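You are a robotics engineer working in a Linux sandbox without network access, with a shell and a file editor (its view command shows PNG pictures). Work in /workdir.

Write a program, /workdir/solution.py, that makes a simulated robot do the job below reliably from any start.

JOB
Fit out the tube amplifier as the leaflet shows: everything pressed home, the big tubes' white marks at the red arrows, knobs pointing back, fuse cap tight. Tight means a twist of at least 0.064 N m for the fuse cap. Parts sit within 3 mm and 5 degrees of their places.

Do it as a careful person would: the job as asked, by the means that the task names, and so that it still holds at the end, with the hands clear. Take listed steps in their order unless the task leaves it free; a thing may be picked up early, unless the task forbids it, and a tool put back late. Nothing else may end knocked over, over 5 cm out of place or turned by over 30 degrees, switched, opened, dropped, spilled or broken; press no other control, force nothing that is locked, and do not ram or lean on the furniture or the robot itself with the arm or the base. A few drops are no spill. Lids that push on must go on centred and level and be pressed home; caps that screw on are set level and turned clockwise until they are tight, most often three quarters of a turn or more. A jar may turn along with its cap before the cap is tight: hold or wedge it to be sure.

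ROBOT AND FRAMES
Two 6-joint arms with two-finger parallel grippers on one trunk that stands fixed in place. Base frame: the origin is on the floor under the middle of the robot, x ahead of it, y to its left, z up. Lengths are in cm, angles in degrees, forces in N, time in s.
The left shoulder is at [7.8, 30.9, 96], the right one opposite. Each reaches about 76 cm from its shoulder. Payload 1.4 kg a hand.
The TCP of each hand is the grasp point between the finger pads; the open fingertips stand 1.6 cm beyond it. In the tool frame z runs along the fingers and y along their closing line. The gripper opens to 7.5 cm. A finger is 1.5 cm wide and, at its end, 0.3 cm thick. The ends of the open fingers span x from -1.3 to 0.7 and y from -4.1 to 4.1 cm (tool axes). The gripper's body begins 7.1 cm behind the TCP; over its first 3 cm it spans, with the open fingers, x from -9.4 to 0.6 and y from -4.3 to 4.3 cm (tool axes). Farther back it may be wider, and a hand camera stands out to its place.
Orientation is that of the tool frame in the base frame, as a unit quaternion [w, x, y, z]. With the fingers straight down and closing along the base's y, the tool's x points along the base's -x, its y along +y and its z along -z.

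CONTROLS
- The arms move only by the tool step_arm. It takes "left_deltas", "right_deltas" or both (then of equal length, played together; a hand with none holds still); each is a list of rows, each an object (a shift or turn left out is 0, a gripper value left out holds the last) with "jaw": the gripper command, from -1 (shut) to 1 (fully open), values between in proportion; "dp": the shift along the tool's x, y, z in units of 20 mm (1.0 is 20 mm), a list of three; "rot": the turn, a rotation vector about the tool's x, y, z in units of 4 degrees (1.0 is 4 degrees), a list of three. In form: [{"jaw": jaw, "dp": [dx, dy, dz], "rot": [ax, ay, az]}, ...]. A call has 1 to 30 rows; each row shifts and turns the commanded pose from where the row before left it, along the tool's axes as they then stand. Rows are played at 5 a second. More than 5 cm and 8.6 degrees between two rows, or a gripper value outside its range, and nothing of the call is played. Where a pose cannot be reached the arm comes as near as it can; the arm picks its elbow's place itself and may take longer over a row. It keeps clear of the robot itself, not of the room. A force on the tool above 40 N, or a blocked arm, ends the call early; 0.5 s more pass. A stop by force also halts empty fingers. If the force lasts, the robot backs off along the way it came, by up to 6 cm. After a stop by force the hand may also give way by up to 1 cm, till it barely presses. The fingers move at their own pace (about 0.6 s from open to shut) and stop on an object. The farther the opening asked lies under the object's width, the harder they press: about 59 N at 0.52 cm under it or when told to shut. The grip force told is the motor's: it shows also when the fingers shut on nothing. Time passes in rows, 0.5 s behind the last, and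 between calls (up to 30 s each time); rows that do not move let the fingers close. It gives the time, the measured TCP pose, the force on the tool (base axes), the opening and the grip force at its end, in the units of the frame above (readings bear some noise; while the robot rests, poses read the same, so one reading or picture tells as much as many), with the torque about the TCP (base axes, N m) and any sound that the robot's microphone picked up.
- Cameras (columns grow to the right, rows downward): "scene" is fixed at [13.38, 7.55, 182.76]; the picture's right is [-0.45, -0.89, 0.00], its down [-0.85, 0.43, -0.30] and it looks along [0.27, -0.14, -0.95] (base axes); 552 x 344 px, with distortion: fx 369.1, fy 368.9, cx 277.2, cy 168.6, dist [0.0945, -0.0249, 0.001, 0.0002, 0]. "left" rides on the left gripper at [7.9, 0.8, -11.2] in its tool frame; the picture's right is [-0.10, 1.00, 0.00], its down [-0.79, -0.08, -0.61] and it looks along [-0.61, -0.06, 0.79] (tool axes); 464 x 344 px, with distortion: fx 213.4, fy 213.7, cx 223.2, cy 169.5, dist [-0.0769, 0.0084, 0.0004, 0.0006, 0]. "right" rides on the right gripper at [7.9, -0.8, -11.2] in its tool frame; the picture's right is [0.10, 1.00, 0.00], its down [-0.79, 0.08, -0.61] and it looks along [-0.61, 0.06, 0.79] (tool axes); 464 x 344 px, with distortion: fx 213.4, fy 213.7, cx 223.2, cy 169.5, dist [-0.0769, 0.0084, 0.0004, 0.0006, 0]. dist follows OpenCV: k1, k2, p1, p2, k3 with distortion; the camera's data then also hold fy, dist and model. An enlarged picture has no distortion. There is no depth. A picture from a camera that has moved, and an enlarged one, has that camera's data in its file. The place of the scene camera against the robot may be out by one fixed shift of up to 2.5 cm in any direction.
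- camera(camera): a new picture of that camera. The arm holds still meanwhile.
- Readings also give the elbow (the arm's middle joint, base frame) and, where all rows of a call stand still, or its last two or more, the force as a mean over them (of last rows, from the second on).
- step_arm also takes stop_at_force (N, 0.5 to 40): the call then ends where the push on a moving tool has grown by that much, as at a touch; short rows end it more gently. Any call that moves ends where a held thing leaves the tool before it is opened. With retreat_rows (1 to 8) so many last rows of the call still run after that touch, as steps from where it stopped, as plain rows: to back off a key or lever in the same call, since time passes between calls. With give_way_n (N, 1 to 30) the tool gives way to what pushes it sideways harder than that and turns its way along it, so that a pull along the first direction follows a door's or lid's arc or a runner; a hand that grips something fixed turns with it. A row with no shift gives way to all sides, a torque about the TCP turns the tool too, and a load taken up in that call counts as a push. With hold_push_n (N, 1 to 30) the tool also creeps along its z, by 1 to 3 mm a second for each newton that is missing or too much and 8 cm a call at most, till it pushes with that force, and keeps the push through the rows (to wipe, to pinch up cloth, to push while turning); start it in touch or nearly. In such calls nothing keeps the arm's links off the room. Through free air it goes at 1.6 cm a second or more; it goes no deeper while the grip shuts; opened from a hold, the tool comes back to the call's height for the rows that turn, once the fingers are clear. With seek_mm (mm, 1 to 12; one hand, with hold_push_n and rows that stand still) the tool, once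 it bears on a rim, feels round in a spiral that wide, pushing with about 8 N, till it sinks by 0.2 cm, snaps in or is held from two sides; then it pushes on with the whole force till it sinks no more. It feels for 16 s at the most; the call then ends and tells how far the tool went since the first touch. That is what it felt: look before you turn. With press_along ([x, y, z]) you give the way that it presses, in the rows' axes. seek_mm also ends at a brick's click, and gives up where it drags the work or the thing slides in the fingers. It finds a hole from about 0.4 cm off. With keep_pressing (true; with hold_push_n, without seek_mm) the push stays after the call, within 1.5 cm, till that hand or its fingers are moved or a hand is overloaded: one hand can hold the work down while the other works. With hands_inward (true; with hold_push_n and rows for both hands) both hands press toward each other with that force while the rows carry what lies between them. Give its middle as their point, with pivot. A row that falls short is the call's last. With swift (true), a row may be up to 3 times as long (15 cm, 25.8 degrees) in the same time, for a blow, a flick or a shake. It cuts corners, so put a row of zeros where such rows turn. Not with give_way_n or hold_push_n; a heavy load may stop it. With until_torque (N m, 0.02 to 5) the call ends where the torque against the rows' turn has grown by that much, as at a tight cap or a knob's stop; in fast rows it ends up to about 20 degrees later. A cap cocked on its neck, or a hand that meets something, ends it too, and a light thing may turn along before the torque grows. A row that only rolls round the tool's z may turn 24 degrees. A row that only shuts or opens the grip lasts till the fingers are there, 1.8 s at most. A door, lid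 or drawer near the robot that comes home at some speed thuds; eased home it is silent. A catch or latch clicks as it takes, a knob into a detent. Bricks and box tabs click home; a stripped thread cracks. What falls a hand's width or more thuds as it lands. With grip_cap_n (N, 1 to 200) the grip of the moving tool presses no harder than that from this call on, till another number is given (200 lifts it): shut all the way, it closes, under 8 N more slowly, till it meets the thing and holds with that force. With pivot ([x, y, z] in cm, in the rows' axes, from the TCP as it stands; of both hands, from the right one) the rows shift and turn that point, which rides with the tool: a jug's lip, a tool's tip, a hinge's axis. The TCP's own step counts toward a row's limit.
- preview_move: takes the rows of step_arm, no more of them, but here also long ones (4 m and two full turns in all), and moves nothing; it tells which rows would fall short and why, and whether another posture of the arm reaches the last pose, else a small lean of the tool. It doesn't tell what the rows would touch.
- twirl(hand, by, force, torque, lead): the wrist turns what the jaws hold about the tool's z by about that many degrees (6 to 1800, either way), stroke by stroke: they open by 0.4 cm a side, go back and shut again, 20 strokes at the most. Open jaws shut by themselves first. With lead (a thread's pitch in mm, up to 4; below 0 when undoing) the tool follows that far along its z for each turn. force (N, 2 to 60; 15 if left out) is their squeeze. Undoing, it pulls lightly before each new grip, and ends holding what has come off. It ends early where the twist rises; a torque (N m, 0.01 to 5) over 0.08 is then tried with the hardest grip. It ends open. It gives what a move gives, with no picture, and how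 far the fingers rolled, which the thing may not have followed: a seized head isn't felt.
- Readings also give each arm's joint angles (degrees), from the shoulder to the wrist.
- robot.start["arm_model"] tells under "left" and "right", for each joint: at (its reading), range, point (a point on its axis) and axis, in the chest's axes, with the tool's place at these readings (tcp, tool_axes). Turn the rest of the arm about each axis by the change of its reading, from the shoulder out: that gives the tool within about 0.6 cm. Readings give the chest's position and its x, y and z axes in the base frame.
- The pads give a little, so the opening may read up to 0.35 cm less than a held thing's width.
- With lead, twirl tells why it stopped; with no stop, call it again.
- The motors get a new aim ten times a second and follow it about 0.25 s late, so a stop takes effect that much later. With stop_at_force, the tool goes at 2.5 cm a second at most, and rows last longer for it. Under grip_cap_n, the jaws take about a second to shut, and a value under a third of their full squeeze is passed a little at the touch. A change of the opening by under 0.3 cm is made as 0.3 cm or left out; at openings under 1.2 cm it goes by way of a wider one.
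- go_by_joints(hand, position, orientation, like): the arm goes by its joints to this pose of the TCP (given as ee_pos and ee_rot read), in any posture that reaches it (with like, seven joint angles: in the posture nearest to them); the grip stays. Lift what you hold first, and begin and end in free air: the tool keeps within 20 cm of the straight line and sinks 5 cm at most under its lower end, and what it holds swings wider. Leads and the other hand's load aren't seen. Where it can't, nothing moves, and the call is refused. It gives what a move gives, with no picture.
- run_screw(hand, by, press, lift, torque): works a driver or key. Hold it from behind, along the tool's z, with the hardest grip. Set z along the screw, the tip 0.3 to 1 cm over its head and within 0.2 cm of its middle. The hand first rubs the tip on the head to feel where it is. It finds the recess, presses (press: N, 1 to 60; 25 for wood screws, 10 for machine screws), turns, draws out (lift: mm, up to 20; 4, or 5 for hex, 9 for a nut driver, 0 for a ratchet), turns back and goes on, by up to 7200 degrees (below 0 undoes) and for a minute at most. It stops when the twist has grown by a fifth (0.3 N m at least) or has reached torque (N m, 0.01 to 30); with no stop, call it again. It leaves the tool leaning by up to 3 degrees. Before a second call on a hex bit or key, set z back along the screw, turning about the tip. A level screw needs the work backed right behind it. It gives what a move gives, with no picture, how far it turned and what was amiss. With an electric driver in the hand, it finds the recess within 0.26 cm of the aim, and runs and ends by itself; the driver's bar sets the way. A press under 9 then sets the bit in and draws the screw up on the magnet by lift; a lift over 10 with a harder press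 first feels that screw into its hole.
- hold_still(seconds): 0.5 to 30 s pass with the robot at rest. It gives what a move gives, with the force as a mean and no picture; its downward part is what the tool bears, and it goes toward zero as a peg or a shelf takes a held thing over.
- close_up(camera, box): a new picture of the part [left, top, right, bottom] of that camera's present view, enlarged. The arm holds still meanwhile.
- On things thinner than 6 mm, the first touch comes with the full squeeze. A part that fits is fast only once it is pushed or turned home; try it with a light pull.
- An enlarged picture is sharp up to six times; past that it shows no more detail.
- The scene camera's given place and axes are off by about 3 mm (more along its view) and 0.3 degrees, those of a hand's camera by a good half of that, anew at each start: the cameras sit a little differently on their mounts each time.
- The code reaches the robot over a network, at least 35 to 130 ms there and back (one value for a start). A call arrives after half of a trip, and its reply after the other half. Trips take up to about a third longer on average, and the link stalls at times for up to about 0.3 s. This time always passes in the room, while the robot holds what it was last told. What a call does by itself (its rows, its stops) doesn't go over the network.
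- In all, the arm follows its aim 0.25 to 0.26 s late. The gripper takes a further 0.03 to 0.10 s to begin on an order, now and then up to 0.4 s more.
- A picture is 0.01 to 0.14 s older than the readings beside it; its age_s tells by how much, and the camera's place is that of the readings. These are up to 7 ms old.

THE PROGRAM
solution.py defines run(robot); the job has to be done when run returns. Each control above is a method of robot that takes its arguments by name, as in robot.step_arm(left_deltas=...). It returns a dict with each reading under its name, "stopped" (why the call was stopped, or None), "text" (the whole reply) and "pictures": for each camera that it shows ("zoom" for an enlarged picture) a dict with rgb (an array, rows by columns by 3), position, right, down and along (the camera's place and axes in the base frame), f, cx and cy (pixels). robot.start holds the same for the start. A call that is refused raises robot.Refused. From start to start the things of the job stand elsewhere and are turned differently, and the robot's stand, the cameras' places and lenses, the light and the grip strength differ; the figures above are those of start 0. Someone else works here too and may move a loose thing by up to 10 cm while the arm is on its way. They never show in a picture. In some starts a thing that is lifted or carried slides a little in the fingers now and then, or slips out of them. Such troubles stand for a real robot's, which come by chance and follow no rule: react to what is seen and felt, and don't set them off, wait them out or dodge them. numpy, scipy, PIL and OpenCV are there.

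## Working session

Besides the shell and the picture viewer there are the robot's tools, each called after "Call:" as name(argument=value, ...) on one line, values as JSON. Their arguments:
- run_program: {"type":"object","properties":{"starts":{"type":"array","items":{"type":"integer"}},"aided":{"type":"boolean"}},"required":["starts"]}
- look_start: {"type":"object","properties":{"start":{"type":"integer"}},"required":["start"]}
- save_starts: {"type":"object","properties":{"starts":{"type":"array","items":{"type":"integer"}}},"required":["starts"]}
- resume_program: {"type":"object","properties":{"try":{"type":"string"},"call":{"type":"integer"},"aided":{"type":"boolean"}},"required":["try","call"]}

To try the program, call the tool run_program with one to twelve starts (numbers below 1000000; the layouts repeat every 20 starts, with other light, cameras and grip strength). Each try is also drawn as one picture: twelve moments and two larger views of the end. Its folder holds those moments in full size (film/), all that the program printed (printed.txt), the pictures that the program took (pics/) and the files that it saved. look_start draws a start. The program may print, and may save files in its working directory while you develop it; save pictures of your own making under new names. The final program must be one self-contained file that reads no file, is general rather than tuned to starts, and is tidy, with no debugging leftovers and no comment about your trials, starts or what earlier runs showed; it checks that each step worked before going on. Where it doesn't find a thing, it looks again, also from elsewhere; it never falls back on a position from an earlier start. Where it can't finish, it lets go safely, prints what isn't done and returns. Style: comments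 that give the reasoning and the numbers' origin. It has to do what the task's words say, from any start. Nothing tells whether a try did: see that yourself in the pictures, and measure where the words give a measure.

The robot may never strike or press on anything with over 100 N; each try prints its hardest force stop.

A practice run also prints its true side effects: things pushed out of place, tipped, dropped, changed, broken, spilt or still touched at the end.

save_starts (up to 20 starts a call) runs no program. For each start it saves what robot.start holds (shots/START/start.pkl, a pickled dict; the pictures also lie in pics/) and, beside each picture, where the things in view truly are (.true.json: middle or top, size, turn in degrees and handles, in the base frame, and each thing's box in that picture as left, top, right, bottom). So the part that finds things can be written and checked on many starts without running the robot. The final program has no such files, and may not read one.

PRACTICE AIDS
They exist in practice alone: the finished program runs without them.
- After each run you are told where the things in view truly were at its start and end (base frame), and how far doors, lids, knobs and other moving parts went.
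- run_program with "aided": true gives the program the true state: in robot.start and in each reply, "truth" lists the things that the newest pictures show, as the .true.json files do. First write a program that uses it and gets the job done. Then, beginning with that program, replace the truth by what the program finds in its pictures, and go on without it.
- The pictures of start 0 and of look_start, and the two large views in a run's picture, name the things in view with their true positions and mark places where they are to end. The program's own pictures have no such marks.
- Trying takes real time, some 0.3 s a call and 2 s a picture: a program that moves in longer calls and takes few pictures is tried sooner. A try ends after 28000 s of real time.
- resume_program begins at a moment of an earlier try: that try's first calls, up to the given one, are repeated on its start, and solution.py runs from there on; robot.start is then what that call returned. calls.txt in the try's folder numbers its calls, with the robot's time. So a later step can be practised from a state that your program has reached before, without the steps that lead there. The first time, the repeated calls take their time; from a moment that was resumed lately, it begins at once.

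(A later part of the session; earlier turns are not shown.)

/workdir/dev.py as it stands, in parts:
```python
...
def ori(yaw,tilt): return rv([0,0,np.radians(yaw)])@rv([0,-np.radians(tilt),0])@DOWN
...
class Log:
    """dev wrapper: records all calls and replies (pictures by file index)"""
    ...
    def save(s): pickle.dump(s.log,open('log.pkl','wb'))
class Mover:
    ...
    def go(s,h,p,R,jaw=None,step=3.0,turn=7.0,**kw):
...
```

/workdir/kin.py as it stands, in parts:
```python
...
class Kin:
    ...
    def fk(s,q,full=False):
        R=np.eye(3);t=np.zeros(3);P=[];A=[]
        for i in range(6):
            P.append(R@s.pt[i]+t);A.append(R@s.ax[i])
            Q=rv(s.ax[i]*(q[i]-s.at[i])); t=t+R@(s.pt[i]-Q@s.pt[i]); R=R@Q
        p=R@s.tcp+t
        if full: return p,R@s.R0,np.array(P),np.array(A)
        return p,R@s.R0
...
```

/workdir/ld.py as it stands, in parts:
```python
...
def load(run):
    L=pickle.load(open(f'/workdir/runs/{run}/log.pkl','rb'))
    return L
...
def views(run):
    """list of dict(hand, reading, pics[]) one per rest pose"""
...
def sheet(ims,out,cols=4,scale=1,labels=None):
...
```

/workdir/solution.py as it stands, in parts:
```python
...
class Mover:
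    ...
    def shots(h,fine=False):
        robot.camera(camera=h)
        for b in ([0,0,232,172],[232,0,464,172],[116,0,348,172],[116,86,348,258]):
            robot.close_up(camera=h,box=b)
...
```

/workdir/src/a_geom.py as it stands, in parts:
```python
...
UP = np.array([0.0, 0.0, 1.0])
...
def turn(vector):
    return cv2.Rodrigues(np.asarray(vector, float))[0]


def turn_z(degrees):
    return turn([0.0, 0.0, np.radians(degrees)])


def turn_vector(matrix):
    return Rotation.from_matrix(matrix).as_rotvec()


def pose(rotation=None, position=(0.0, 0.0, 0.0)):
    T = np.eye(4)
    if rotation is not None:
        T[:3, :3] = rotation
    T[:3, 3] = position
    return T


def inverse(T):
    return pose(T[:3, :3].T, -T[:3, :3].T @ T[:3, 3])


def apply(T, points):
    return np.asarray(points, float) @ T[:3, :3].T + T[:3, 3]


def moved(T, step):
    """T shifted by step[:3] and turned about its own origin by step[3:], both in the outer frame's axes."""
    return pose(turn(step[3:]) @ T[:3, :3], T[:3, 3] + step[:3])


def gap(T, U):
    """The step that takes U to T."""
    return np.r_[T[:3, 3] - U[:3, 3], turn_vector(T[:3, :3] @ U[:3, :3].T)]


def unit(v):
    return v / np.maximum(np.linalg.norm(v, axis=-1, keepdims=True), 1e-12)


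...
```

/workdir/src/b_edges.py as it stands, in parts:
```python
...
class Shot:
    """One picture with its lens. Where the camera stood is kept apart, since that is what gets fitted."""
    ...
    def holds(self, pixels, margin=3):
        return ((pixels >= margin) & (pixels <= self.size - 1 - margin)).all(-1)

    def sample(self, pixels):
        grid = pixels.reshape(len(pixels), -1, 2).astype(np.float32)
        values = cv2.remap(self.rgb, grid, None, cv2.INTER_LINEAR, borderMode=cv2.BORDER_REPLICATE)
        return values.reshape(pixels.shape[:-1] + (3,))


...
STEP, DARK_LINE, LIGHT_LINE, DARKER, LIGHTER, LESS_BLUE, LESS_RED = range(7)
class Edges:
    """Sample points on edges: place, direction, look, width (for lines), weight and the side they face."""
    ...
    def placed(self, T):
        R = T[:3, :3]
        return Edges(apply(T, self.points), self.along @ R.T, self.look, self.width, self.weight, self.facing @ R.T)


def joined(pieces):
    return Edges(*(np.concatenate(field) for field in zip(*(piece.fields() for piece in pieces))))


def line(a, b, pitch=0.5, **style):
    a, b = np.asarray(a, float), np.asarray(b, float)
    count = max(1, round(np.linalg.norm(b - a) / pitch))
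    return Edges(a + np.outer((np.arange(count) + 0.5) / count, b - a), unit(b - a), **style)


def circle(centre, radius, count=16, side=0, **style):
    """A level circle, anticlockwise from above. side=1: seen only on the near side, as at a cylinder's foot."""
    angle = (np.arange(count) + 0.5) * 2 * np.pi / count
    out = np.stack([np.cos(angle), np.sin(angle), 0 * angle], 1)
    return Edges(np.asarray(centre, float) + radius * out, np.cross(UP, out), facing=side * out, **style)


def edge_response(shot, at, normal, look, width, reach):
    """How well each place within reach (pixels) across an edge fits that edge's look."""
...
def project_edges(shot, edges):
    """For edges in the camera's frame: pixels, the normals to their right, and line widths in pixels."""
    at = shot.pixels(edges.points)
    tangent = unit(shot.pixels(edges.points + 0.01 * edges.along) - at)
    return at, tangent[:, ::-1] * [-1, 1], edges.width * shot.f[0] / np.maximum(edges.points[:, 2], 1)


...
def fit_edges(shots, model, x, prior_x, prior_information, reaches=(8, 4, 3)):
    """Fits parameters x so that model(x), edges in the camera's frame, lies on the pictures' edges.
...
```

View /workdir/v/a.png

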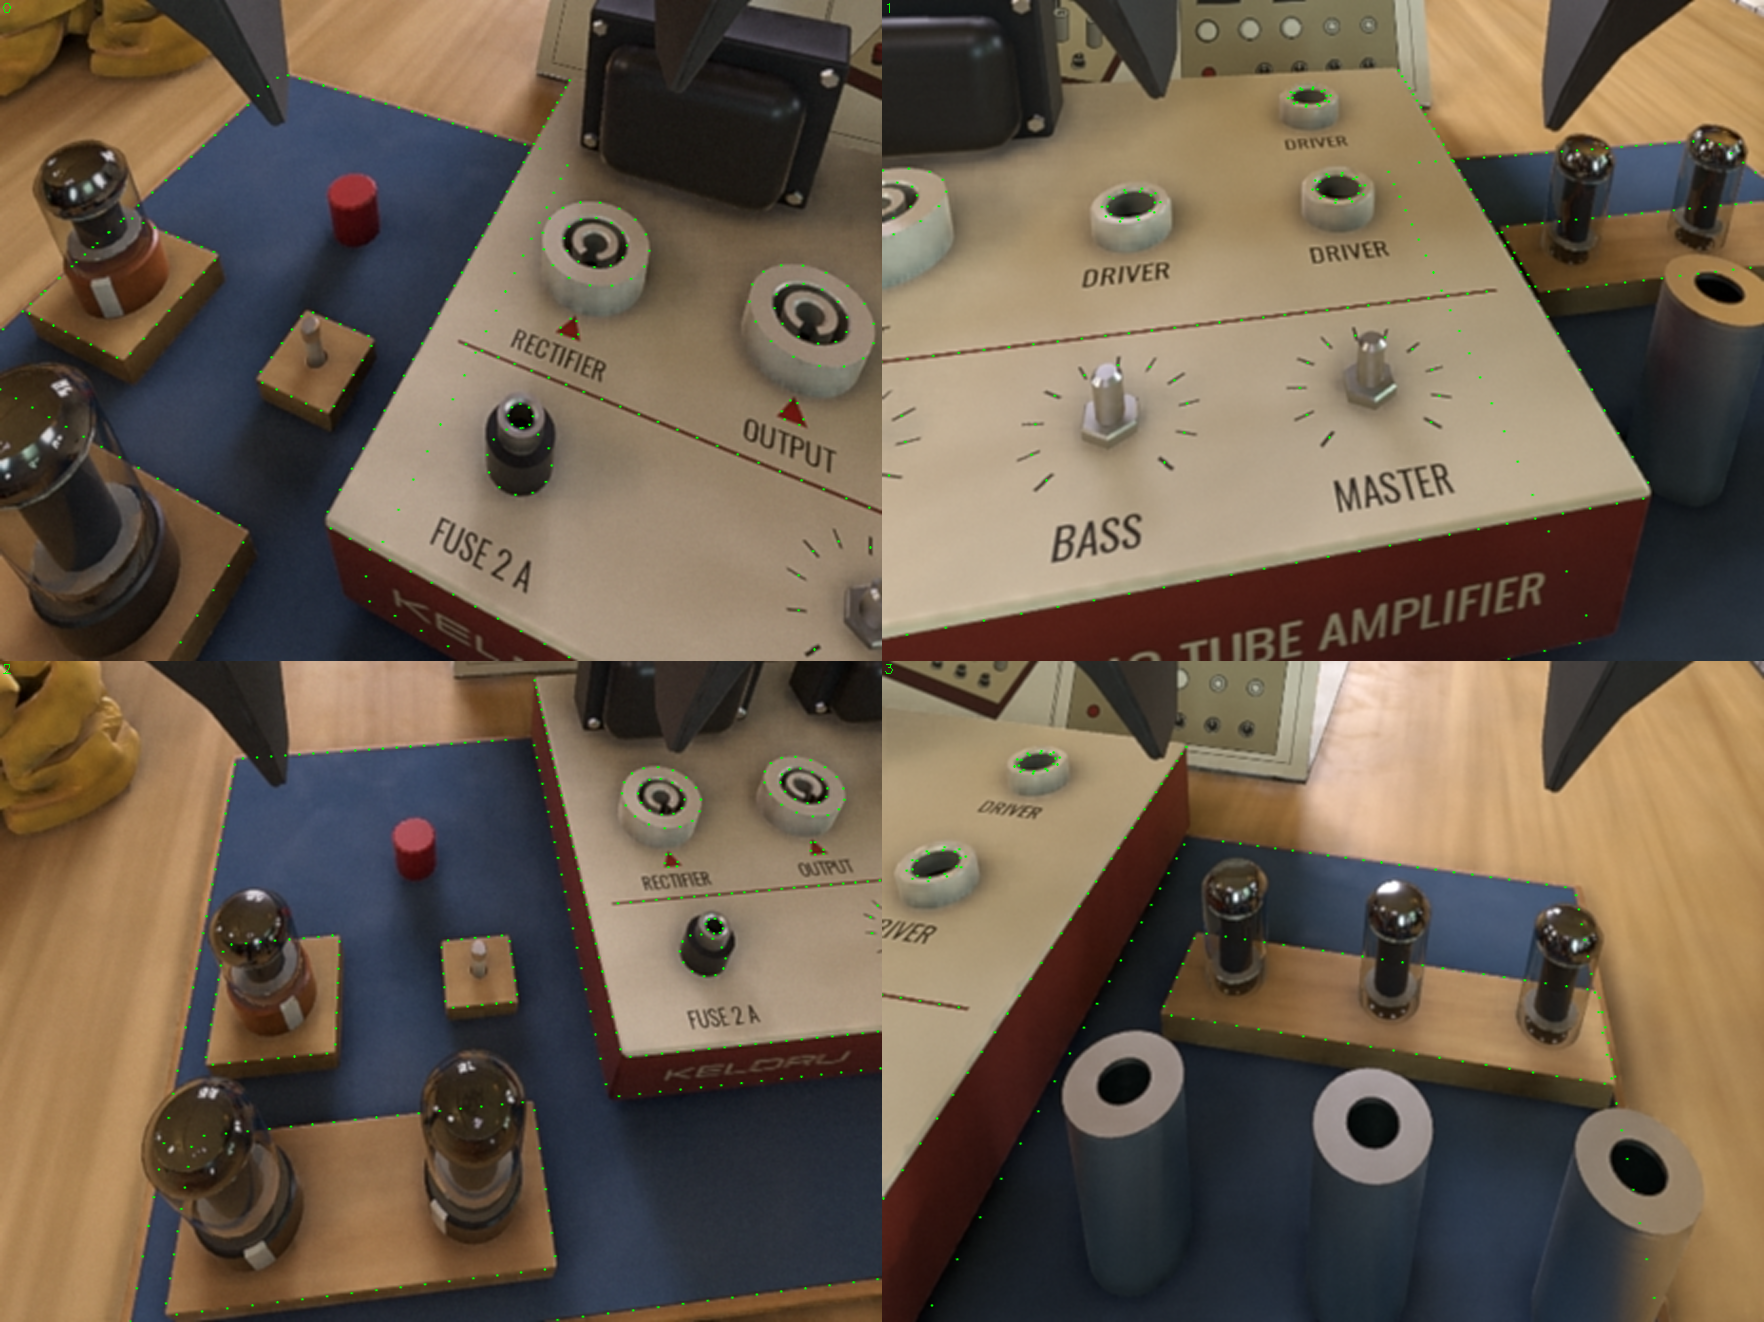

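```bash
cd /workdir; cat > t5.py <<'E'
exec(open('src/a_geom.py').read()); exec(open('src/b_edges.py').read())
from ld import *
from kin import Kin,J
import dev
np.set_printoptions(linewidth=200,suppress=True,precision=2)
PAR,F=pickle.load(open('v/ba.pkl','rb')); KIT=pose(None,(58,0,80.46))
for run in('005_start0','005_start6','005_start10'):
  V,st=views(run)
  for h in('left','right'):
    K=Kin(st['arm_model'][h]); A=[];B=[];ids=[];mounts=[];last=None;fke=[]
    for i,v in enumerate(V[:-1]):
        if v['cam']!=h: continue
        q=np.radians(v['r'][h+'_joint angles'])[J]; p,R,P,ax=K.fk(q,True)
        pr,Rr=dev.pose(v['r'],h); fke.append(np.r_[p-pr,np.degrees(turn_vector(R@Rr.T))])
        dirn=np.zeros(6) if last is None else np.sign(q-last); last=q
        if (run,i) not in F: continue
        told=Shot(v['pics'][0]).told; T=KIT@F[run,i]; g=gap(T,told); c=told[:3,3]
        mounts.append(gap(inverse(pose(Rr,pr))@told,np.eye(4)))
        Jc=np.vstack([np.cross(ax,c-P).T,ax.T])
        hand=0.6*P[5]+0.4*p
        com=[None,(0.25*P[2]+0.35*P[3]+0.4*hand),(0.45*P[3]+0.55*hand),hand,hand,hand]
        tau=np.array([0]+[ax[j]@np.cross(com[j]-P[j],-UP) for j in range(1,6)])/30
        Rc=told[:3,:3]; M=np.block([[Rc,np.zeros((3,3))],[np.zeros((3,3)),Rc]])
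        A.append(np.hstack([Jc,M,Jc*tau,Jc*dirn])); B.append(g); ids.append(i)
    A=np.array(A);B=np.array(B); W=np.array([1/.03]*3+[1/.0015]*3)
    print(run,h,'fk err',np.abs(fke).max(0),'mount sd',np.std(mounts,0)[:3],np.mean(mounts,0)[:3])
    for nm,pr in[('off+mount',[.04]*6+[.2]*3+[.004]*3+[1e-9]*12),('+grav',[.04]*6+[.2]*3+[.004]*3+[.03]*6+[1e-9]*6),('+lash',[.04]*6+[.2]*3+[.004]*3+[.03]*6+[.005]*6)]:
        Aw=(A*W[:,None]).reshape(-1,24); x=np.linalg.solve(Aw.T@Aw+np.diag(1/np.array(pr)**2),Aw.T@(B*W).ravel()); r=B-A@x
        print('  ',nm,'rms',r[:,:3].std(0),np.degrees(r[:,3:].std(0)),'| off',np.degrees(x[:6]),'mnt',x[6:9],np.degrees(x[9:12]),'g',np.degrees(x[13:18]),'l',np.degrees(x[18:]))
E
python3 t5.py
```

```text
005_start0 left fk err [0.05 0.04 0.08 0.13 0.11 0.13] mount sd [0.02 0.02 0.02] [  7.93   0.79 -11.16]
   off+mount rms [0.07 0.13 0.11] [0.28 0.12 0.18] | off [ 0.56 -1.55  1.89 -1.62  0.64 -1.64] mnt [ 0.05 -0.22  0.23] [-0.08  0.11  0.15] g [ 0. -0.  0.  0.  0.] l [-0.  0. -0. -0. -0. -0.]
   +grav rms [0.08 0.12 0.05] [0.26 0.12 0.18] | off [ 0.55 -3.26  2.38 -1.67  0.71 -1.65] mnt [ 0.04 -0.25  0.3 ] [-0.09  0.08  0.13] g [ 1.28 -0.5   0.89  2.47  1.71] l [-0. -0.  0.  0. -0. -0.]
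   +lash rms [0.07 0.11 0.05] [0.25 0.12 0.15] | off [ 0.59 -3.05  2.72 -1.67  0.72 -1.65] mnt [ 0.05 -0.25  0.24] [-0.14  0.09  0.12] g [ 1.22 -1.05  1.2   2.67  1.65] l [-0.1  -0.04 -0.02  0.01 -0.09 -0.07]
005_start0 right fk err [0.04 0.05 0.07 0.11 0.16 0.14] mount sd [0.02 0.03 0.03] [  7.92  -0.81 -11.27]
   off+mount rms [0.06 0.17 0.07] [0.18 0.16 0.16] | off [-0.54  0.89 -1.07  1.48 -0.79  1.44] mnt [0.02 0.19 0.2 ] [0.06 0.13 0.11] g [-0.  0.  0. -0. -0.] l [-0. -0.  0. -0. -0. -0.]
   +grav rms [0.07 0.16 0.05] [0.17 0.09 0.17] | off [-0.52  1.43 -3.07  1.49 -0.84  1.45] mnt [0.   0.08 0.24] [0.2  0.09 0.08] g [-0.52  2.02  0.65 -2.13 -0.1 ] l [-0. -0.  0. -0. -0. -0.]
   +lash rms [0.05 0.11 0.04] [0.15 0.11 0.06] | off [-0.59  1.62 -2.48  1.71 -0.82  1.42] mnt [0.02 0.05 0.17] [0.01 0.08 0.07] g [-0.41  0.91  1.13 -1.17 -0.1 ] l [-0.19  0.01  0.12  0.02 -0.11 -0.07]
005_start6 left fk err [0.06 0.04 0.07 0.12 0.16 0.14] mount sd [0.03 0.04 0.02] [  7.92   0.79 -11.15]
   off+mount rms [0.11 0.17 0.1 ] [0.12 0.36 0.18] | off [-0.56  2.13 -2.56  3.06  0.16  1.81] mnt [ 0.    0.41 -0.08] [ 0.1  -0.14 -0.15] g [-0.  0.  0. -0. -0.] l [-0. -0.  0. -0.  0. -0.]
   +grav rms [0.09 0.14 0.1 ] [0.15 0.18 0.19] | off [-0.57  2.48 -5.28  3.33  0.14  1.79] mnt [-0.02  0.24  0.04] [ 0.18 -0.18 -0.18] g [-0.23  2.35  1.71 -4.66 -0.02] l [-0. -0.  0.  0.  0. -0.]
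   +lash rms [0.08 0.1  0.09] [0.16 0.17 0.13] | off [-0.49  2.8  -4.9   3.28  0.17  1.82] mnt [-0.01  0.23 -0.05] [ 0.19 -0.19 -0.19] g [-0.34  1.69  2.11 -3.91 -0.11] l [-0.18 -0.05 -0.03  0.05 -0.01 -0.06]
005_start6 right fk err [0.04 0.05 0.07 0.1  0.16 0.16] mount sd [0.02 0.03 0.02] [  7.95  -0.76 -11.29]
   off+mount rms [0.11 0.23 0.09] [0.17 0.18 0.16] | off [-1.32  1.72 -1.91  2.65 -2.59 -0.1 ] mnt [-0.06  0.23 -0.04] [0.4  0.24 0.21] g [-0.  0.  0. -0. -0.] l [-0. -0.  0. -0. -0. -0.]
   +grav rms [0.11 0.23 0.06] [0.19 0.11 0.16] | off [-1.3   2.6  -4.49  2.72 -2.63 -0.08] mnt [-0.07  0.11  0.01] [0.53 0.21 0.18] g [-0.79  2.62  0.41 -2.02 -0.1 ] l [-0. -0.  0. -0. -0. -0.]
   +lash rms [0.08 0.17 0.05] [0.18 0.16 0.06] | off [-1.37  2.83 -4.16  3.15 -2.63 -0.09] mnt [-0.07  0.03 -0.04] [0.33 0.2  0.16] g [-0.74  1.7   0.63  0.07 -0.1 ] l [-0.21  0.13  0.33  0.06 -0.06 -0.09]
005_start10 left fk err [0.05 0.05 0.08 0.13 0.14 0.13] mount sd [0.02 0.03 0.02] [  7.91   0.77 -11.15]
   off+mount rms [0.05 0.1  0.07] [0.13 0.12 0.17] | off [-0.09 -0.7   1.03 -0.52 -0.24 -0.14] mnt [ 0.09 -0.04 -0.06] [ 0.21 -0.08 -0.13] g [ 0.  0.  0. -0.  0.] l [-0. -0.  0. -0. -0. -0.]
   +grav rms [0.05 0.1  0.04] [0.1  0.06 0.17] | off [-0.1  -1.81  0.27 -0.47 -0.21 -0.14] mnt [ 0.08 -0.09  0.01] [ 0.23 -0.12 -0.15] g [0.82 0.78 0.48 0.41 0.28] l [-0. -0.  0. -0. -0. -0.]
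   +lash rms [0.04 0.07 0.04] [0.09 0.06 0.11] | off [-0.05 -1.57  0.56 -0.44 -0.18 -0.14] mnt [ 0.09 -0.08 -0.04] [ 0.16 -0.11 -0.15] g [0.75 0.29 0.63 0.97 0.23] l [-0.13 -0.03 -0.   -0.01 -0.08 -0.04]
005_start10 right fk err [0.04 0.06 0.06 0.09 0.2  0.17] mount sd [0.04 0.03 0.02] [  7.92  -0.72 -11.27]
   off+mount rms [0.1  0.14 0.1 ] [0.25 0.14 0.15] | off [ 0.37 -2.14  3.08 -3.03  0.27 -2.54] mnt [-0.05 -0.07 -0.18] [-0.02  0.03  0.02] g [ 0.  0.  0.  0. -0.] l [-0.  0. -0.  0. -0. -0.]
   +grav rms [0.1  0.14 0.07] [0.21 0.12 0.15] | off [ 0.38 -3.54  3.22 -3.11  0.27 -2.53] mnt [-0.05 -0.11 -0.09] [-0.06  0.03  0.01] g [ 1.02 -0.11  1.2   2.51 -0.05] l [-0. -0. -0.  0. -0. -0.]
   +lash rms [0.08 0.13 0.07] [0.2  0.14 0.08] | off [ 0.35 -3.67  4.52 -3.22  0.27 -2.53] mnt [-0.04 -0.08 -0.15] [-0.07  0.03  0.  ] g [ 1.26 -1.66  1.66  1.96 -0.04] l [-0.09 -0.11 -0.12  0.01 -0.07 -0.01]
```

```bash
cd /workdir; cat > t6.py <<'E'
exec(open('src/a_geom.py').read())
from ld import *
from kin import Kin,J
import dev
np.set_printoptions(linewidth=200,suppress=True,precision=2)
for run in('005_start6','005_start10'):
  V,st=views(run)
  for h in('right',):
    K=Kin(st['arm_model'][h]); last=np.radians(st[h+'_joint angles'])[J]
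    for i,v in enumerate(V[:-1]):
        if v['cam']!=h or 10<=i<=16: continue
        q=np.radians(v['r'][h+'_joint angles'])[J]; p,R,P,ax=K.fk(q,True)
        pr,Rr=dev.pose(v['r'],h); Jc=np.vstack([np.cross(ax,p-P).T,ax.T])
        dq=np.linalg.solve(Jc,gap(pose(v['cmd'][1],v['cmd'][0]),pose(Rr,pr)))
        W=np.r_[np.array(v['r'][h+'_wrist_force'])/100,v['r'][h+'_moment']]
        print(i,np.degrees(dq),'moved',np.round(np.degrees(q-last)),'tau',Jc.T@W); last=q
E
python3 t6.py
```

```text
17 [ 0.45  0.9  -1.33  0.3   0.29  0.2 ] moved [ 37.  16. -20.  -6.  -1.  37.] tau [ 0.01  0.35  0.62  0.37  0.   -0.01]
18 [ 0.39  0.54 -0.31  0.39  0.3   0.25] moved [ 10.  18. -23.   5.   2.  10.] tau [-0.04  0.57  0.72  0.46  0.05 -0.06]
19 [ 0.37  1.05 -1.24  0.35  0.18 -0.37] moved [14.  4. -6. -7. -0. -5.] tau [-0.22  0.64  1.06  0.92  0.06 -0.01]
20 [ 0.4  -0.76  0.61 -0.75 -0.52 -0.57] moved [  2.  -2.  13. -28.  -3.  -7.] tau [-0.13 -0.42 -0.75 -0.58  0.06  0.  ]
21 [-0.15 -0.37  0.57 -0.66 -0.67 -0.34] moved [ -4.  -0.  12. -14.  -3.  -3.] tau [-0.2  -0.06 -0.41 -0.36  0.08 -0.  ]
22 [-0.3   1.02 -0.95  0.62  0.38  0.52] moved [ -4.   8. -10.   1.   6.   7.] tau [-0.14 -0.09  0.27  0.31  0.03 -0.04]
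23 [ 0.38 -1.15  0.83 -0.75  0.38  0.21] moved [ 10. -10.  21.  -4.   3.   5.] tau [-0.56 -0.49 -0.89 -0.57  0.17 -0.04]
24 [-0.32  0.96 -0.92  0.56  0.22  0.55] moved [-3.  1. -6. 16. 16. 34.] tau [ 0.05  0.57  1.01  0.68 -0.04 -0.1 ]
25 [-0.3   1.17 -1.3   1.07 -0.42 -0.66] moved [ -7.   5. -11.  12. -33. -80.] tau [ 0.66  0.4   0.64  0.44 -0.2   0.15]
26 [-0.19  0.78 -0.32  0.72  0.56  0.61] moved [-5.  0. -0. 15. 12. 52.] tau [ 0.43 -0.04 -0.32 -0.31 -0.2   0.04]
27 [-0.08 -0.68  0.27 -0.21  0.41 -0.04] moved [ -5. -18.  36. -35.   3.  -5.] tau [ 0.03 -0.22 -0.61 -0.39 -0.01  0.01]
28 [-0.1   0.77 -0.88  0.51  0.04 -0.1 ] moved [ -2.   9. -23.   8.  -0.  -2.] tau [ 0.06  0.31  0.75  0.56 -0.03 -0.01]
29 [-0.17  0.68 -0.32 -0.67  0.4  -0.18] moved [-0.  5. -6. -9.  0. -1.] tau [-0.4   0.5   0.96  0.7   0.11 -0.  ]
30 [-0.27  0.82 -0.68  0.49 -0.47 -0.39] moved [ -4.   5.  -9.  10. -24. -38.] tau [-0.03  0.72  1.03  0.7   0.06  0.08]
31 [ 0.31  1.04 -1.22  0.87  0.29  0.53] moved [ 8.  3. -5.  6. 46. 77.] tau [-0.28  0.69  1.18  0.92  0.05 -0.15]
17 [ 0.12  0.78 -0.58 -0.69  0.5   0.43] moved [ 38.  15. -20.  -4.  -1.  37.] tau [ 0.15  0.5   0.75  0.42 -0.08  0.01]
18 [ 0.25  0.67 -0.73  0.48  0.46  0.45] moved [ 10.  18. -22.   4.   2.  10.] tau [-0.02  0.98  1.33  0.9  -0.01 -0.02]
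19 [ 0.22  0.27  0.15 -0.41  0.46 -0.21] moved [14.  5. -8. -7. -0. -5.] tau [-0.21  0.4   0.86  0.83  0.05 -0.02]
20 [ 0.08 -0.63  0.41 -0.75 -0.37 -0.59] moved [  2.  -3.  15. -28.  -3.  -7.] tau [-0.1  -0.59 -1.26 -1.05  0.03 -0.01]
21 [-0.29 -0.18  0.84 -0.95 -0.37 -0.33] moved [ -4.  -0.  12. -14.  -3.  -3.] tau [-0.46 -0.26 -0.89 -0.69  0.2  -0.03]
22 [-0.07  0.69 -0.39  0.01  0.68  0.61] moved [ -4.   8. -10.   1.   6.   8.] tau [ 0.22  0.32  0.86  0.71 -0.07  0.01]
23 [ 0.18 -0.84  0.22 -0.22  0.24  0.19] moved [ 10. -10.  22.  -5.   3.   5.] tau [-0.26  0.02 -0.68 -0.58  0.05 -0.02]
24 [-0.25  0.85 -0.79  0.64  0.38  0.35] moved [-3.  1. -6. 16. 16. 34.] tau [ 0.31  0.19  0.35  0.23 -0.12  0.  ]
25 [-0.19  0.81 -0.71  0.33 -0.35 -0.5 ] moved [ -7.   6. -11.  13. -33. -80.] tau [ 0.09  0.62  0.98  0.69 -0.01  0.1 ]
26 [-0.37  0.57 -0.06  0.54  0.47  0.43] moved [-5.  0.  0. 14. 12. 52.] tau [ 0.16 -0.19 -0.25 -0.14 -0.08  0.  ]
27 [-0.37 -0.38  0.06 -0.21  0.17 -0.41] moved [ -5. -19.  36. -36.   3.  -5.] tau [-0.15 -0.39 -0.85 -0.52  0.04  0.04]
28 [-0.39  0.71 -0.81  0.29  0.04 -0.4 ] moved [ -2.   9. -23.   8.  -0.  -2.] tau [ 0.33  0.22  0.79  0.63 -0.14  0.06]
29 [-0.36  0.94 -1.13 -0.1   0.22 -0.55] moved [-0.  5. -5. -9.  0. -1.] tau [-0.    0.57  1.19  0.87 -0.02  0.  ]
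30 [-0.2   1.31 -2.02  1.55 -0.21 -0.67] moved [ -5.   5.  -9.  10. -24. -38.] tau [ 0.46  0.4   0.8   0.62 -0.11  0.1 ]
31 [ 0.29  0.73 -0.52  0.32  0.59  0.44] moved [ 8.  3. -7.  7. 46. 77.] tau [-0.16  0.47  1.02  0.87  0.07 -0.16]
```

```bash
cd /workdir; cp dev.py solution.py; cat >> solution.py <<'E'
def run(robot):
    robot=Log(robot); M=Mover(robot)
    try:
        M.go('left',(42,10,100),ori(0,0))
        M.go('right',(42,-12,103),ori(80,48))
        robot.camera(camera='right'); robot.close_up(camera='right',box=[140,110,320,250]); robot.close_up(camera='right',box=[190,130,290,210])
        robot.close_up(camera='left',box=[130,100,330,240])
        M.go('left',(42,10,100),ori(0,0),jaw=-1); robot.step_arm(left_deltas=[{}]*3)
        robot.close_up(camera='right',box=[140,110,320,250]); robot.camera(camera='left'); robot.close_up(camera='left',box=[180,120,270,200])
        M.go('left',(42,10,100),ori(-60,0),jaw=0)
        M.go('left',(42,10,100),ori(-100,0),jaw=0)
        robot.close_up(camera='right',box=[140,110,320,250]); robot.camera(camera='left')
        M.go('left',(42,10,100),ori(-50,0),jaw=1)
        robot.close_up(camera='right',box=[140,110,320,250])
        for j in(1,0.5,0,-0.5,-0.8,-1):
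            r=robot.step_arm(left_deltas=[{'jaw':j}]); print(j,r['left_gripper_width'],r['left_gripper_force'],r['clock'])
        robot.close_up(camera='right',box=[190,130,290,210])
    finally: robot.save()
E
cat > last.sh <<'E'
ls -d /workdir/runs/* | tail -1 | xargs basename
E
chmod +x last.sh
```

```text
(no output)
```

Call:
run_program(starts=[10])

```text
start 10: the program ran to its end; ended at 23 s after 24 calls; force stops 0; side effects: none; picture: runs/006_start10/film.png
truly, at the start (base frame, cm): rectifier tube middle [53.0, 30.0, 79.6], turned -55.0 degrees; output tube middle [45.5, 22.5, 80.7], turned -140.0 degrees; output tube middle [45.5, 30.0, 80.7], turned -70.0 degrees; driver tube middle [59.5, -21.5, 78.6], turned -90.0 degrees; driver tube middle [59.5, -26.7, 78.6], turned -90.0 degrees; driver tube middle [59.5, -31.9, 78.6], turned -90.0 degrees; tube shield middle [52.0, -21.1, 78.4], turned -90.0 degrees; tube shield middle [52.0, -26.7, 78.4], turned -90.0 degrees; tube shield middle [52.0, -32.3, 78.4], turned -90.0 degrees; fuse cap middle [60.0, 24.0, 76.6], turned -90.0 degrees; pointer knob middle [43.7, -12.8, 76.4], turned -65.0 degrees; pointer knob middle [43.7, -18.6, 76.4], turned -130.0 degrees; pointer knob middle [43.7, -24.4, 76.4], turned -25.0 degrees; pointer knob middle [43.7, -30.2, 76.4], turned -105.0 degrees
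truly, at the end (base frame, cm): cartridge fuse middle [53.5, 21.5, 77.0], turned -90.0 degrees; rectifier tube middle [53.0, 30.0, 79.6], turned -55.0 degrees; output tube middle [45.5, 22.5, 80.7], turned -140.0 degrees; output tube middle [45.5, 30.0, 80.7], turned -70.0 degrees; driver tube middle [59.5, -21.5, 78.6], turned -90.0 degrees; driver tube middle [59.5, -26.7, 78.6], turned -90.0 degrees; driver tube middle [59.5, -31.9, 78.6], turned -90.0 degrees; tube shield middle [52.0, -21.1, 78.4], turned -90.0 degrees; tube shield middle [52.0, -26.7, 78.4], turned -90.0 degrees; tube shield middle [52.0, -32.3, 78.4], turned -90.0 degrees; fuse cap middle [60.0, 24.0, 76.6], turned -90.0 degrees; pointer knob middle [43.7, -24.4, 76.4], turned -25.0 degrees; pointer knob middle [43.7, -30.2, 76.4], turned -105.0 degrees; amplifier chassis middle [58.0, 0.0, 81.2], turned -90.0 degrees; amplifier kit board middle [55.0, 0.0, 75.7], turned -90.0 degrees
1 7.51 0.0 18.1
0.5 5.59 0.0 19.1
0 3.81 0.1 20.1
-0.5 1.89 0.0 21.1
-0.8 0.81 0.1 22.2
-1 0.0 41.6 23.2
```

```bash
cd /workdir; python3 -c "
from ld import *
import os
V,_=views(sorted(os.listdir('runs'))[-1])
sheet([p['rgb'][::-1,::-1] for v in V for p in v['pics']],'v/a.png',4,0.95)
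"
```

```text
(no output)
```

View /workdir/v/a.png

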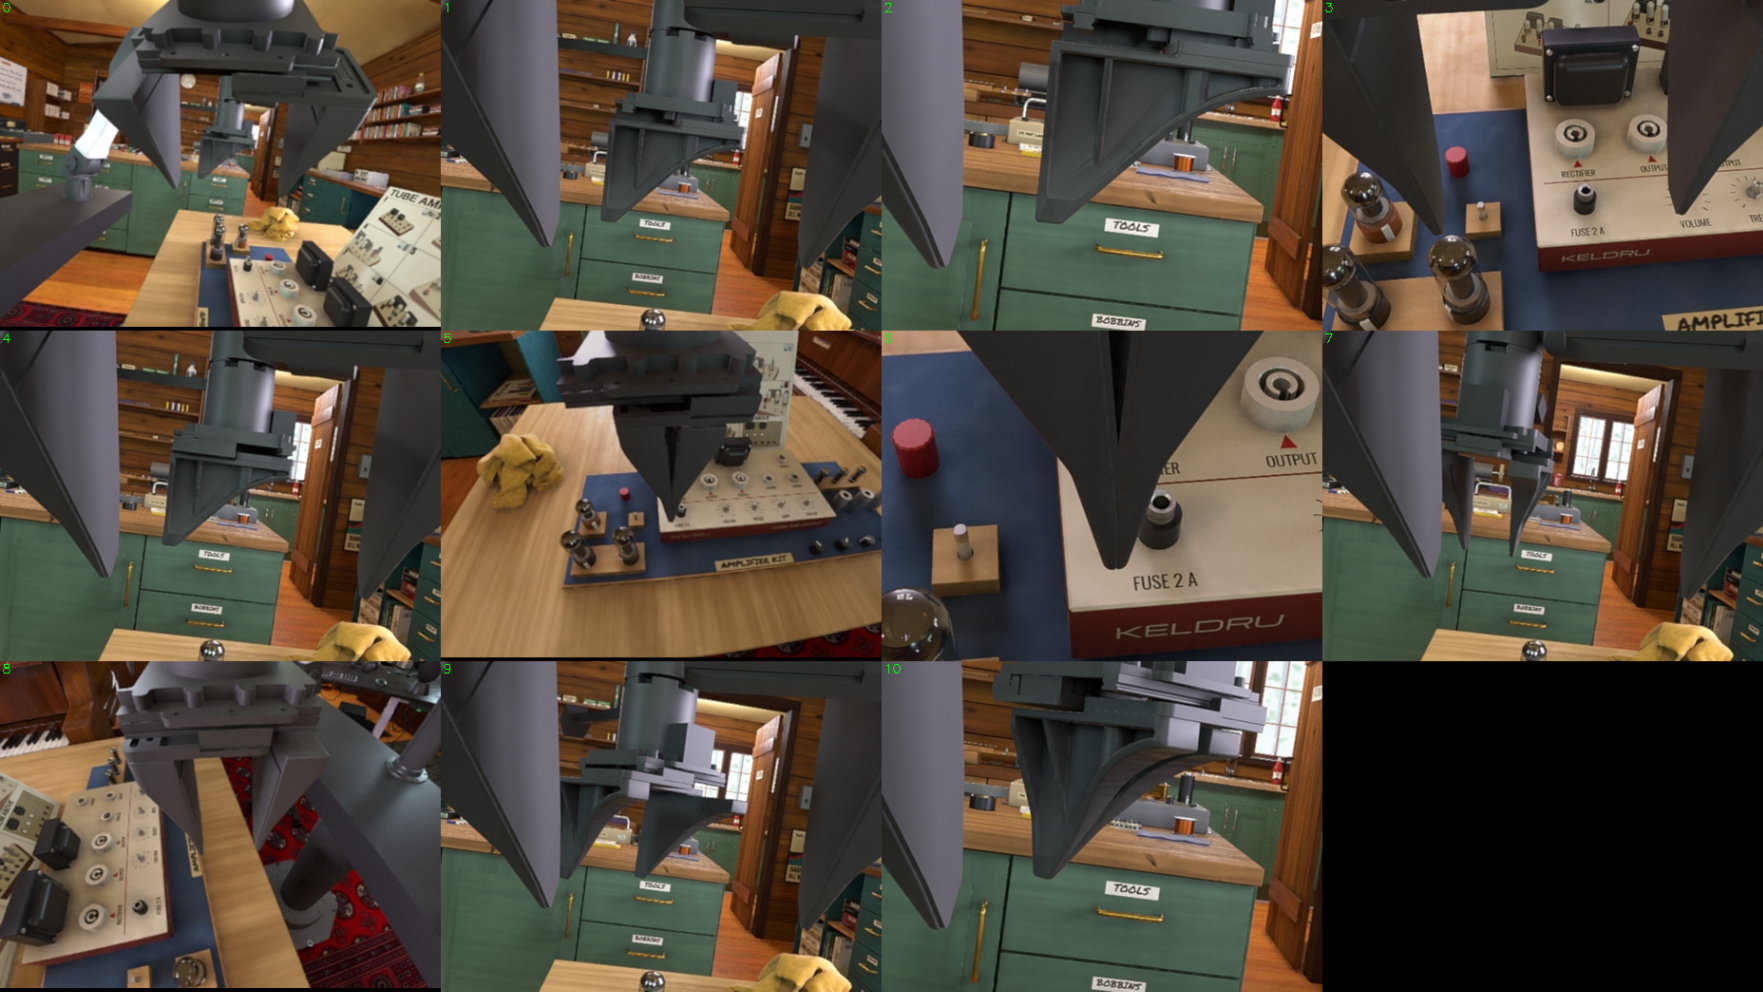

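```bash
cd /workdir
cat >> src/b_edges.py <<'E'


def search_edges(shot, model, x, covariance, reach, tries=3):
    """Rough parameters for fit_edges where the guess x may be off by up to reach pixels.

    Every sample's response across its edge is tabled once; clouds of parameters drawn from the covariance
    are scored against that table and narrowed round their best members. Gives one guess for each try.
    """
    edges, chosen = model(x, None)
    at, normal, width = project_edges(shot, edges)
    keep = shot.holds(at) & (edges.points[:, 2] > 3)
    if keep.sum() < 8:
        return [x]
    at, normal = at[keep], normal[keep]
    slope = np.stack([((shot.pixels(model(x + 1e-4 * e, chosen)[0].points[keep]) - at) * normal).sum(1) / 1e-4
                      for e in np.eye(len(x))], 1).astype(np.float32)
    response = np.clip(edge_response(shot, at, normal, edges.look[keep], width[keep], reach), 0, 0.2)
    response = (response * edges.weight[keep, None]).astype(np.float32)
    tables = []
    for blur in (7, 5, 5, 3, 3, 1):
        table = cv2.blur(cv2.dilate(response, np.ones((1, blur))), (blur + 2, 1))
        table -= 0.7 * cv2.blur(table, (31, 1))       # busy surroundings must not count as a match
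        table[:, [0, -1]] = 0
        tables.append(table)
    random = np.random.default_rng(0)
    precision, guesses = np.linalg.inv(covariance), []
    for _ in range(tries):
        cloud = random.multivariate_normal(np.zeros(len(x)), covariance, 6000)
        for table in tables:
            column = np.clip(cloud.astype(np.float32) @ slope.T + reach + 0.5, 0, 2 * reach).astype(int)
            score = table[np.arange(len(at)), column].mean(1) - 2e-4 * ((cloud @ precision) * cloud).sum(1)
            best = cloud[np.argsort(-score)[:40]]
            scatter = random.multivariate_normal(np.zeros(len(x)), 0.3 * np.cov(best.T) + 1e-3 * covariance, 2000)
            cloud = np.vstack([best, best[random.integers(0, 20, 2000)] + scatter])
        guesses.append(x + best[0])
    return guesses


def locate_edges(shots, model, x, covariance, reach):
    """Searches in the first picture, fits every guess to all pictures and keeps the one that agrees best."""
    precision = np.linalg.inv(covariance)
    fits = []
    for guess in search_edges(shots[0], model, x, covariance, reach):
        rough = fit_edges(shots[:1], model, guess, x, precision, (6, 4))
        fits.append(fit_edges(shots, model, rough.x, x, precision, (5, 3)))
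    return max(fits, key=lambda fit: fit.share)
E
cat > src/c_kit.py <<'E'


# ------------------------------------------------------------------ the kit
# The kit's own shape, measured by fitting it to many hand-camera views. Its frame has the origin in the middle
# of the chassis top, x toward the back (the transformers), y to the left, z up. Where the kit stands, and
# where its parts are, is found anew in the pictures.

MAT_Z = -5.06
MAT = (-16.1, 10.1, -34.1, 34.1)                       # x from, to, y from, to
CHASSIS = (-10.0, 10.0, -17.0, 17.0, MAT_Z, -0.06)     # the same, then z from, to; the print lies 0.06 above the top
TRANSFORMERS = [(4.4, 9.8, 6.7, 15.3, 0.0, 6.6), (4.4, 9.4, -3.5, 3.5, 0.0, 5.4)]
STANDS = {"output": (-15.0, -10.0, 20.0, 32.5, MAT_Z, -3.43), "rectifier": (-7.5, -2.5, 27.5, 32.5, MAT_Z, -3.43),
          "fuse": (-6.0, -3.0, 20.0, 23.0, MAT_Z, -3.81), "driver": (-0.3, 3.3, -33.8, -19.5, MAT_Z, -3.81)}
LEAFLET = (12.0, 30.0, -18.0, 18.0, MAT_Z, 8.0)        # its foot; higher up it leans away
RECTIFIER_SOCKET, OUTPUT_SOCKETS = (0.0, 13.0), [(0.0, 0.0), (0.0, 6.5)]
DRIVER_SOCKETS = [(6.0, -12.5), (0.0, -6.5), (0.0, -12.5)]
FUSE_HOLDER = (-6.6, 13.0)
SHAFTS = [(-6.6, 4.5), (-6.6, -1.0), (-6.6, -6.5), (-6.6, -12.0)]
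OCTAL_TOP, NOVAL_TOP, HOLDER_TOP, SHAFT_TOP = 1.48, 0.82, 2.13, 1.5
BOXES = [CHASSIS, *TRANSFORMERS, *STANDS.values()]
# Upright cylinders as x, y, radius, z from, to.
FIXED_POSTS = ([(*xy, 1.7, 0.0, OCTAL_TOP) for xy in [RECTIFIER_SOCKET] + OUTPUT_SOCKETS]
               + [(*xy, 1.1, 0.0, NOVAL_TOP) for xy in DRIVER_SOCKETS] + [(*FUSE_HOLDER, 0.85, 0.0, 1.3),
                                                                           (*FUSE_HOLDER, 0.55, 0.0, HOLDER_TOP)]
               + [(*xy, 0.35, 0.0, SHAFT_TOP) for xy in SHAFTS])


def outline(x0, x1, y0, y1, z, pitch, **style):
    """The sides of a level rectangle, anticlockwise from above: right, back, left, front."""
    corners = [(x0, y0, z), (x1, y0, z), (x1, y1, z), (x0, y1, z)]
    return [line(corners[i], corners[(i + 1) % 4], pitch, **style) for i in range(4)]


def kit_edges():
    """Every edge of the bare kit that shows well in any light."""
    pieces = [line((-4.1, -16, 0), (-4.1, 16, 0), look=DARK_LINE, width=0.1)]     # the printed red line
    angle = np.radians(np.linspace(-135, 135, 11))                                # the scale round each shaft
    spokes = np.stack([np.cos(angle), np.sin(angle), 0 * angle], 1)
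    pieces += [Edges(np.array([*xy, 0]) + 1.55 * spokes, spokes, DARK_LINE, 0.07, 1.5) for xy in SHAFTS]
    for x, y in [RECTIFIER_SOCKET] + OUTPUT_SOCKETS:
        arrow = [(x - 1.77, y, 0), (x - 2.61, y + 0.38, 0), (x - 2.61, y - 0.38, 0)]
        pieces += [line(arrow[i], arrow[(i + 1) % 3], 0.42, look=LIGHTER) for i in range(3)]
        pieces += [circle((x, y, OCTAL_TOP), 1.007, 12, look=LIGHTER), circle((x, y, OCTAL_TOP), 1.707, 16, weight=0.5)]
    pieces += [circle((*xy, NOVAL_TOP), 0.647, 10, look=LIGHTER) for xy in DRIVER_SOCKETS]
    pieces += [circle((*FUSE_HOLDER, HOLDER_TOP), 0.307, 8, look=LIGHTER),
               circle((*FUSE_HOLDER, 0), 0.865, 12, side=1, look=LIGHTER)]
    right, back, left, front = outline(*CHASSIS[:4], -0.079, 0.6, look=DARKER)
    back.look, back.weight = np.full(len(back), STEP), back.weight * 0.3          # against table or leaflet
    pieces += [right, back, left, front]
    for side, facing in zip(outline(*CHASSIS[:4], MAT_Z, 1.0, look=LESS_RED, weight=0.5),
                            [(0, -1, 0), (1, 0, 0), (0, 1, 0), (-1, 0, 0)]):
        side.facing = np.tile(facing, (len(side), 1))
        pieces.append(side)
    pieces += outline(*MAT, MAT_Z, 0.8, look=LESS_BLUE)
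    for stand in STANDS.values():
        pieces += outline(*stand[:4], stand[5], 0.65)
    return joined(pieces)


KIT_EDGES = kit_edges()


def hidden(eye, points, posts):
    """Which points are out of sight from the eye, behind the kit's boxes or behind upright posts."""
    ray = points - eye
    ray = np.where(np.abs(ray) < 1e-9, 1e-9, ray)
    end = 1 - 0.25 / np.linalg.norm(ray, axis=1)       # a point is not hidden by the surface that it lies on
    covered = np.zeros(len(points), bool)
    for box in BOXES:
        a, b = (np.array(box[0::2]) + 0.05 - eye) / ray, (np.array(box[1::2]) - 0.05 - eye) / ray
        enter, leave = np.minimum(a, b).max(1), np.maximum(a, b).min(1)
        covered |= (enter < leave) & (enter < end) & (leave > 0)
    flat = (ray[:, :2] ** 2).sum(1)
    for x, y, radius, z0, z1 in posts:
        to = np.array([x, y]) - eye[:2]
        middle = ray[:, :2] @ to / flat
        half2 = middle ** 2 - (to @ to - radius ** 2) / flat
        half = np.sqrt(np.maximum(half2, 0))
        a, b = (z0 - eye[2]) / ray[:, 2], (z1 - 0.03 - eye[2]) / ray[:, 2]
        enter, leave = np.maximum(middle - half, np.minimum(a, b)), np.minimum(middle + half, np.maximum(a, b))
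        covered |= (half2 > 0) & (enter < leave) & (enter < end) & (leave > 0)
    return covered


def kit_model(camera, posts, covered=None):
    """The model for fit_edges whose six parameters move the camera (given in the kit's frame)."""
    def model(x, chosen):
        T = moved(camera, x)
        if chosen is None:
            eye, points = T[:3, 3], KIT_EDGES.points
            seen = apply(inverse(T), points)
            keep = (seen[:, 2] > 3) & (((eye - points) * KIT_EDGES.facing).sum(1) >= 0)
            keep &= ~hidden(eye, points, FIXED_POSTS + posts)
            chosen = KIT_EDGES[keep if covered is None else keep & ~covered(seen)]
        return chosen.placed(inverse(T)), chosen
    return model


def find_kit(shot):
    """The kit's pose in the base frame from a picture taken from above, with the share of edges that agree.

    The picture is laid flat at about table height, and a plan of the blue mat with the pale chassis on it is
    tried at every place and turn. Fitting the edges then gives the true height, from the kit's known size.
    """
    cell, height = 1.0, 77.0
    xs, ys = np.arange(0, 120, cell), np.arange(-75, 75, cell)
    grid = np.stack(np.broadcast_arrays(xs[:, None], ys[None, :], height), -1)
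    pixels = shot.pixels(apply(inverse(shot.told), grid))
    red, green, blue = np.moveaxis(shot.sample(pixels) + 8, -1, 0)
    inside = shot.holds(pixels, 0)
    mat = (np.clip((blue / red - 1.1) * 3, 0, 1) * inside).astype(np.float32)
    pale = (np.clip(np.minimum(blue, green) / 60 - 0.8, 0, 1) * (blue > 0.55 * red) * (1 - mat) * inside).astype(np.float32)
    span = np.arange(-42, 43) * cell
    plan = np.stack(np.broadcast_arrays(span[:, None], span[None, :], 0.0), -1)

    def within(points, box, margin):
        return ((points[..., :2] > np.array(box[0:4:2]) - margin) & (points[..., :2] < np.array(box[1:4:2]) + margin)).all(-1)

    best = []
    for yaw in range(-180, 180, 4):
        local = plan @ turn_z(yaw)
        top = within(local, CHASSIS, 0)
        want_mat = np.where(within(local, MAT, 0), 1.0 - 2 * top, -1.0 * within(local, MAT, 4))
        score = cv2.filter2D(mat, -1, np.float32(want_mat), borderType=cv2.BORDER_CONSTANT)
        score += 0.5 * cv2.filter2D(pale, -1, np.float32(top), borderType=cv2.BORDER_CONSTANT)
        i, j = np.unravel_index(score.argmax(), score.shape)
        best.append((score[i, j], yaw, xs[i], ys[j]))
    _, yaw, x, y = max(best)
    guess = pose(turn_z(yaw), (x, y, height - MAT_Z - 1.5))

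    def model(x, chosen):
        camera = inverse(moved(guess, x)) @ shot.told
        return kit_model(camera, [])(np.zeros(6), chosen)

    sight = unit(guess[:3, 3] - shot.told[:3, 3])
    covariance = np.diag(np.array([1.5, 1.5, 1.0, 0.005, 0.005, 0.04]) ** 2)
    covariance[:3, :3] += 4.0 ** 2 * np.outer(sight, sight)       # the height was a guess
    fit = locate_edges([shot], model, np.zeros(6), covariance, 30)
    found = moved(guess, fit.x)
    return pose(turn([0, 0, turn_vector(found[:3, :3])[2]]), found[:3, 3]), fit.share
E
cat > t7.py <<'E'
import glob,pickle,time
for f in sorted(glob.glob('src/[a-c]_*.py')): exec(open(f).read())
for s in range(20):
    d=pickle.load(open(f'shots/{s}/start.pkl','rb')); t=time.time()
    T,sh=find_kit(Shot(d['pictures']['scene'])); print(s,np.round(T[:3,3]-(58,0,80.46),2),np.round(np.degrees(turn_vector(T[:3,:3]))[2],2),round(sh,2),round(time.time()-t,1))
E
python3 t7.py
```

```text
0 [ 1.22 -0.84  0.18] -0.08 0.87 0.8
1 [1.14 1.53 0.37] 0.06 0.81 0.7
2 [-0.73 -0.73  0.13] -0.02 0.85 0.7
3 [ 0.32 -2.04  0.9 ] -0.08 0.86 0.6
4 [ 0.02 -0.32  0.36] 0.36 0.87 0.6
5 [-1.39  0.61  0.43] 0.23 0.83 0.6
6 [-0.17 -1.13  0.14] 0.29 0.86 0.6
7 [-0.46 -0.77  0.54] 0.13 0.85 0.6
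8 [0.16 0.45 0.27] -0.19 0.72 0.6
9 [-1.09  0.96  0.49] -0.22 0.85 0.6
10 [-0.85 -1.19  0.59] -0.05 0.82 0.6
11 [-1.34 -1.08  0.49] 0.05 0.84 0.6
12 [-1.65 -1.53 -0.18] 0.02 0.84 0.6
13 [-0.46  2.18 -0.06] 0.29 0.86 0.6
14 [ 2.08 -0.48  0.28] 0.21 0.87 0.6
15 [1.38 0.44 0.79] -0.25 0.58 0.6
16 [-0.77  0.48  0.41] 0.09 0.8 0.6
17 [0.1  0.93 0.84] 0.35 0.88 0.6
18 [ 1.29 -0.31  1.1 ] 0.25 0.9 0.6
19 [-1.53 -1.1   0.6 ] 0.2 0.78 0.6
```

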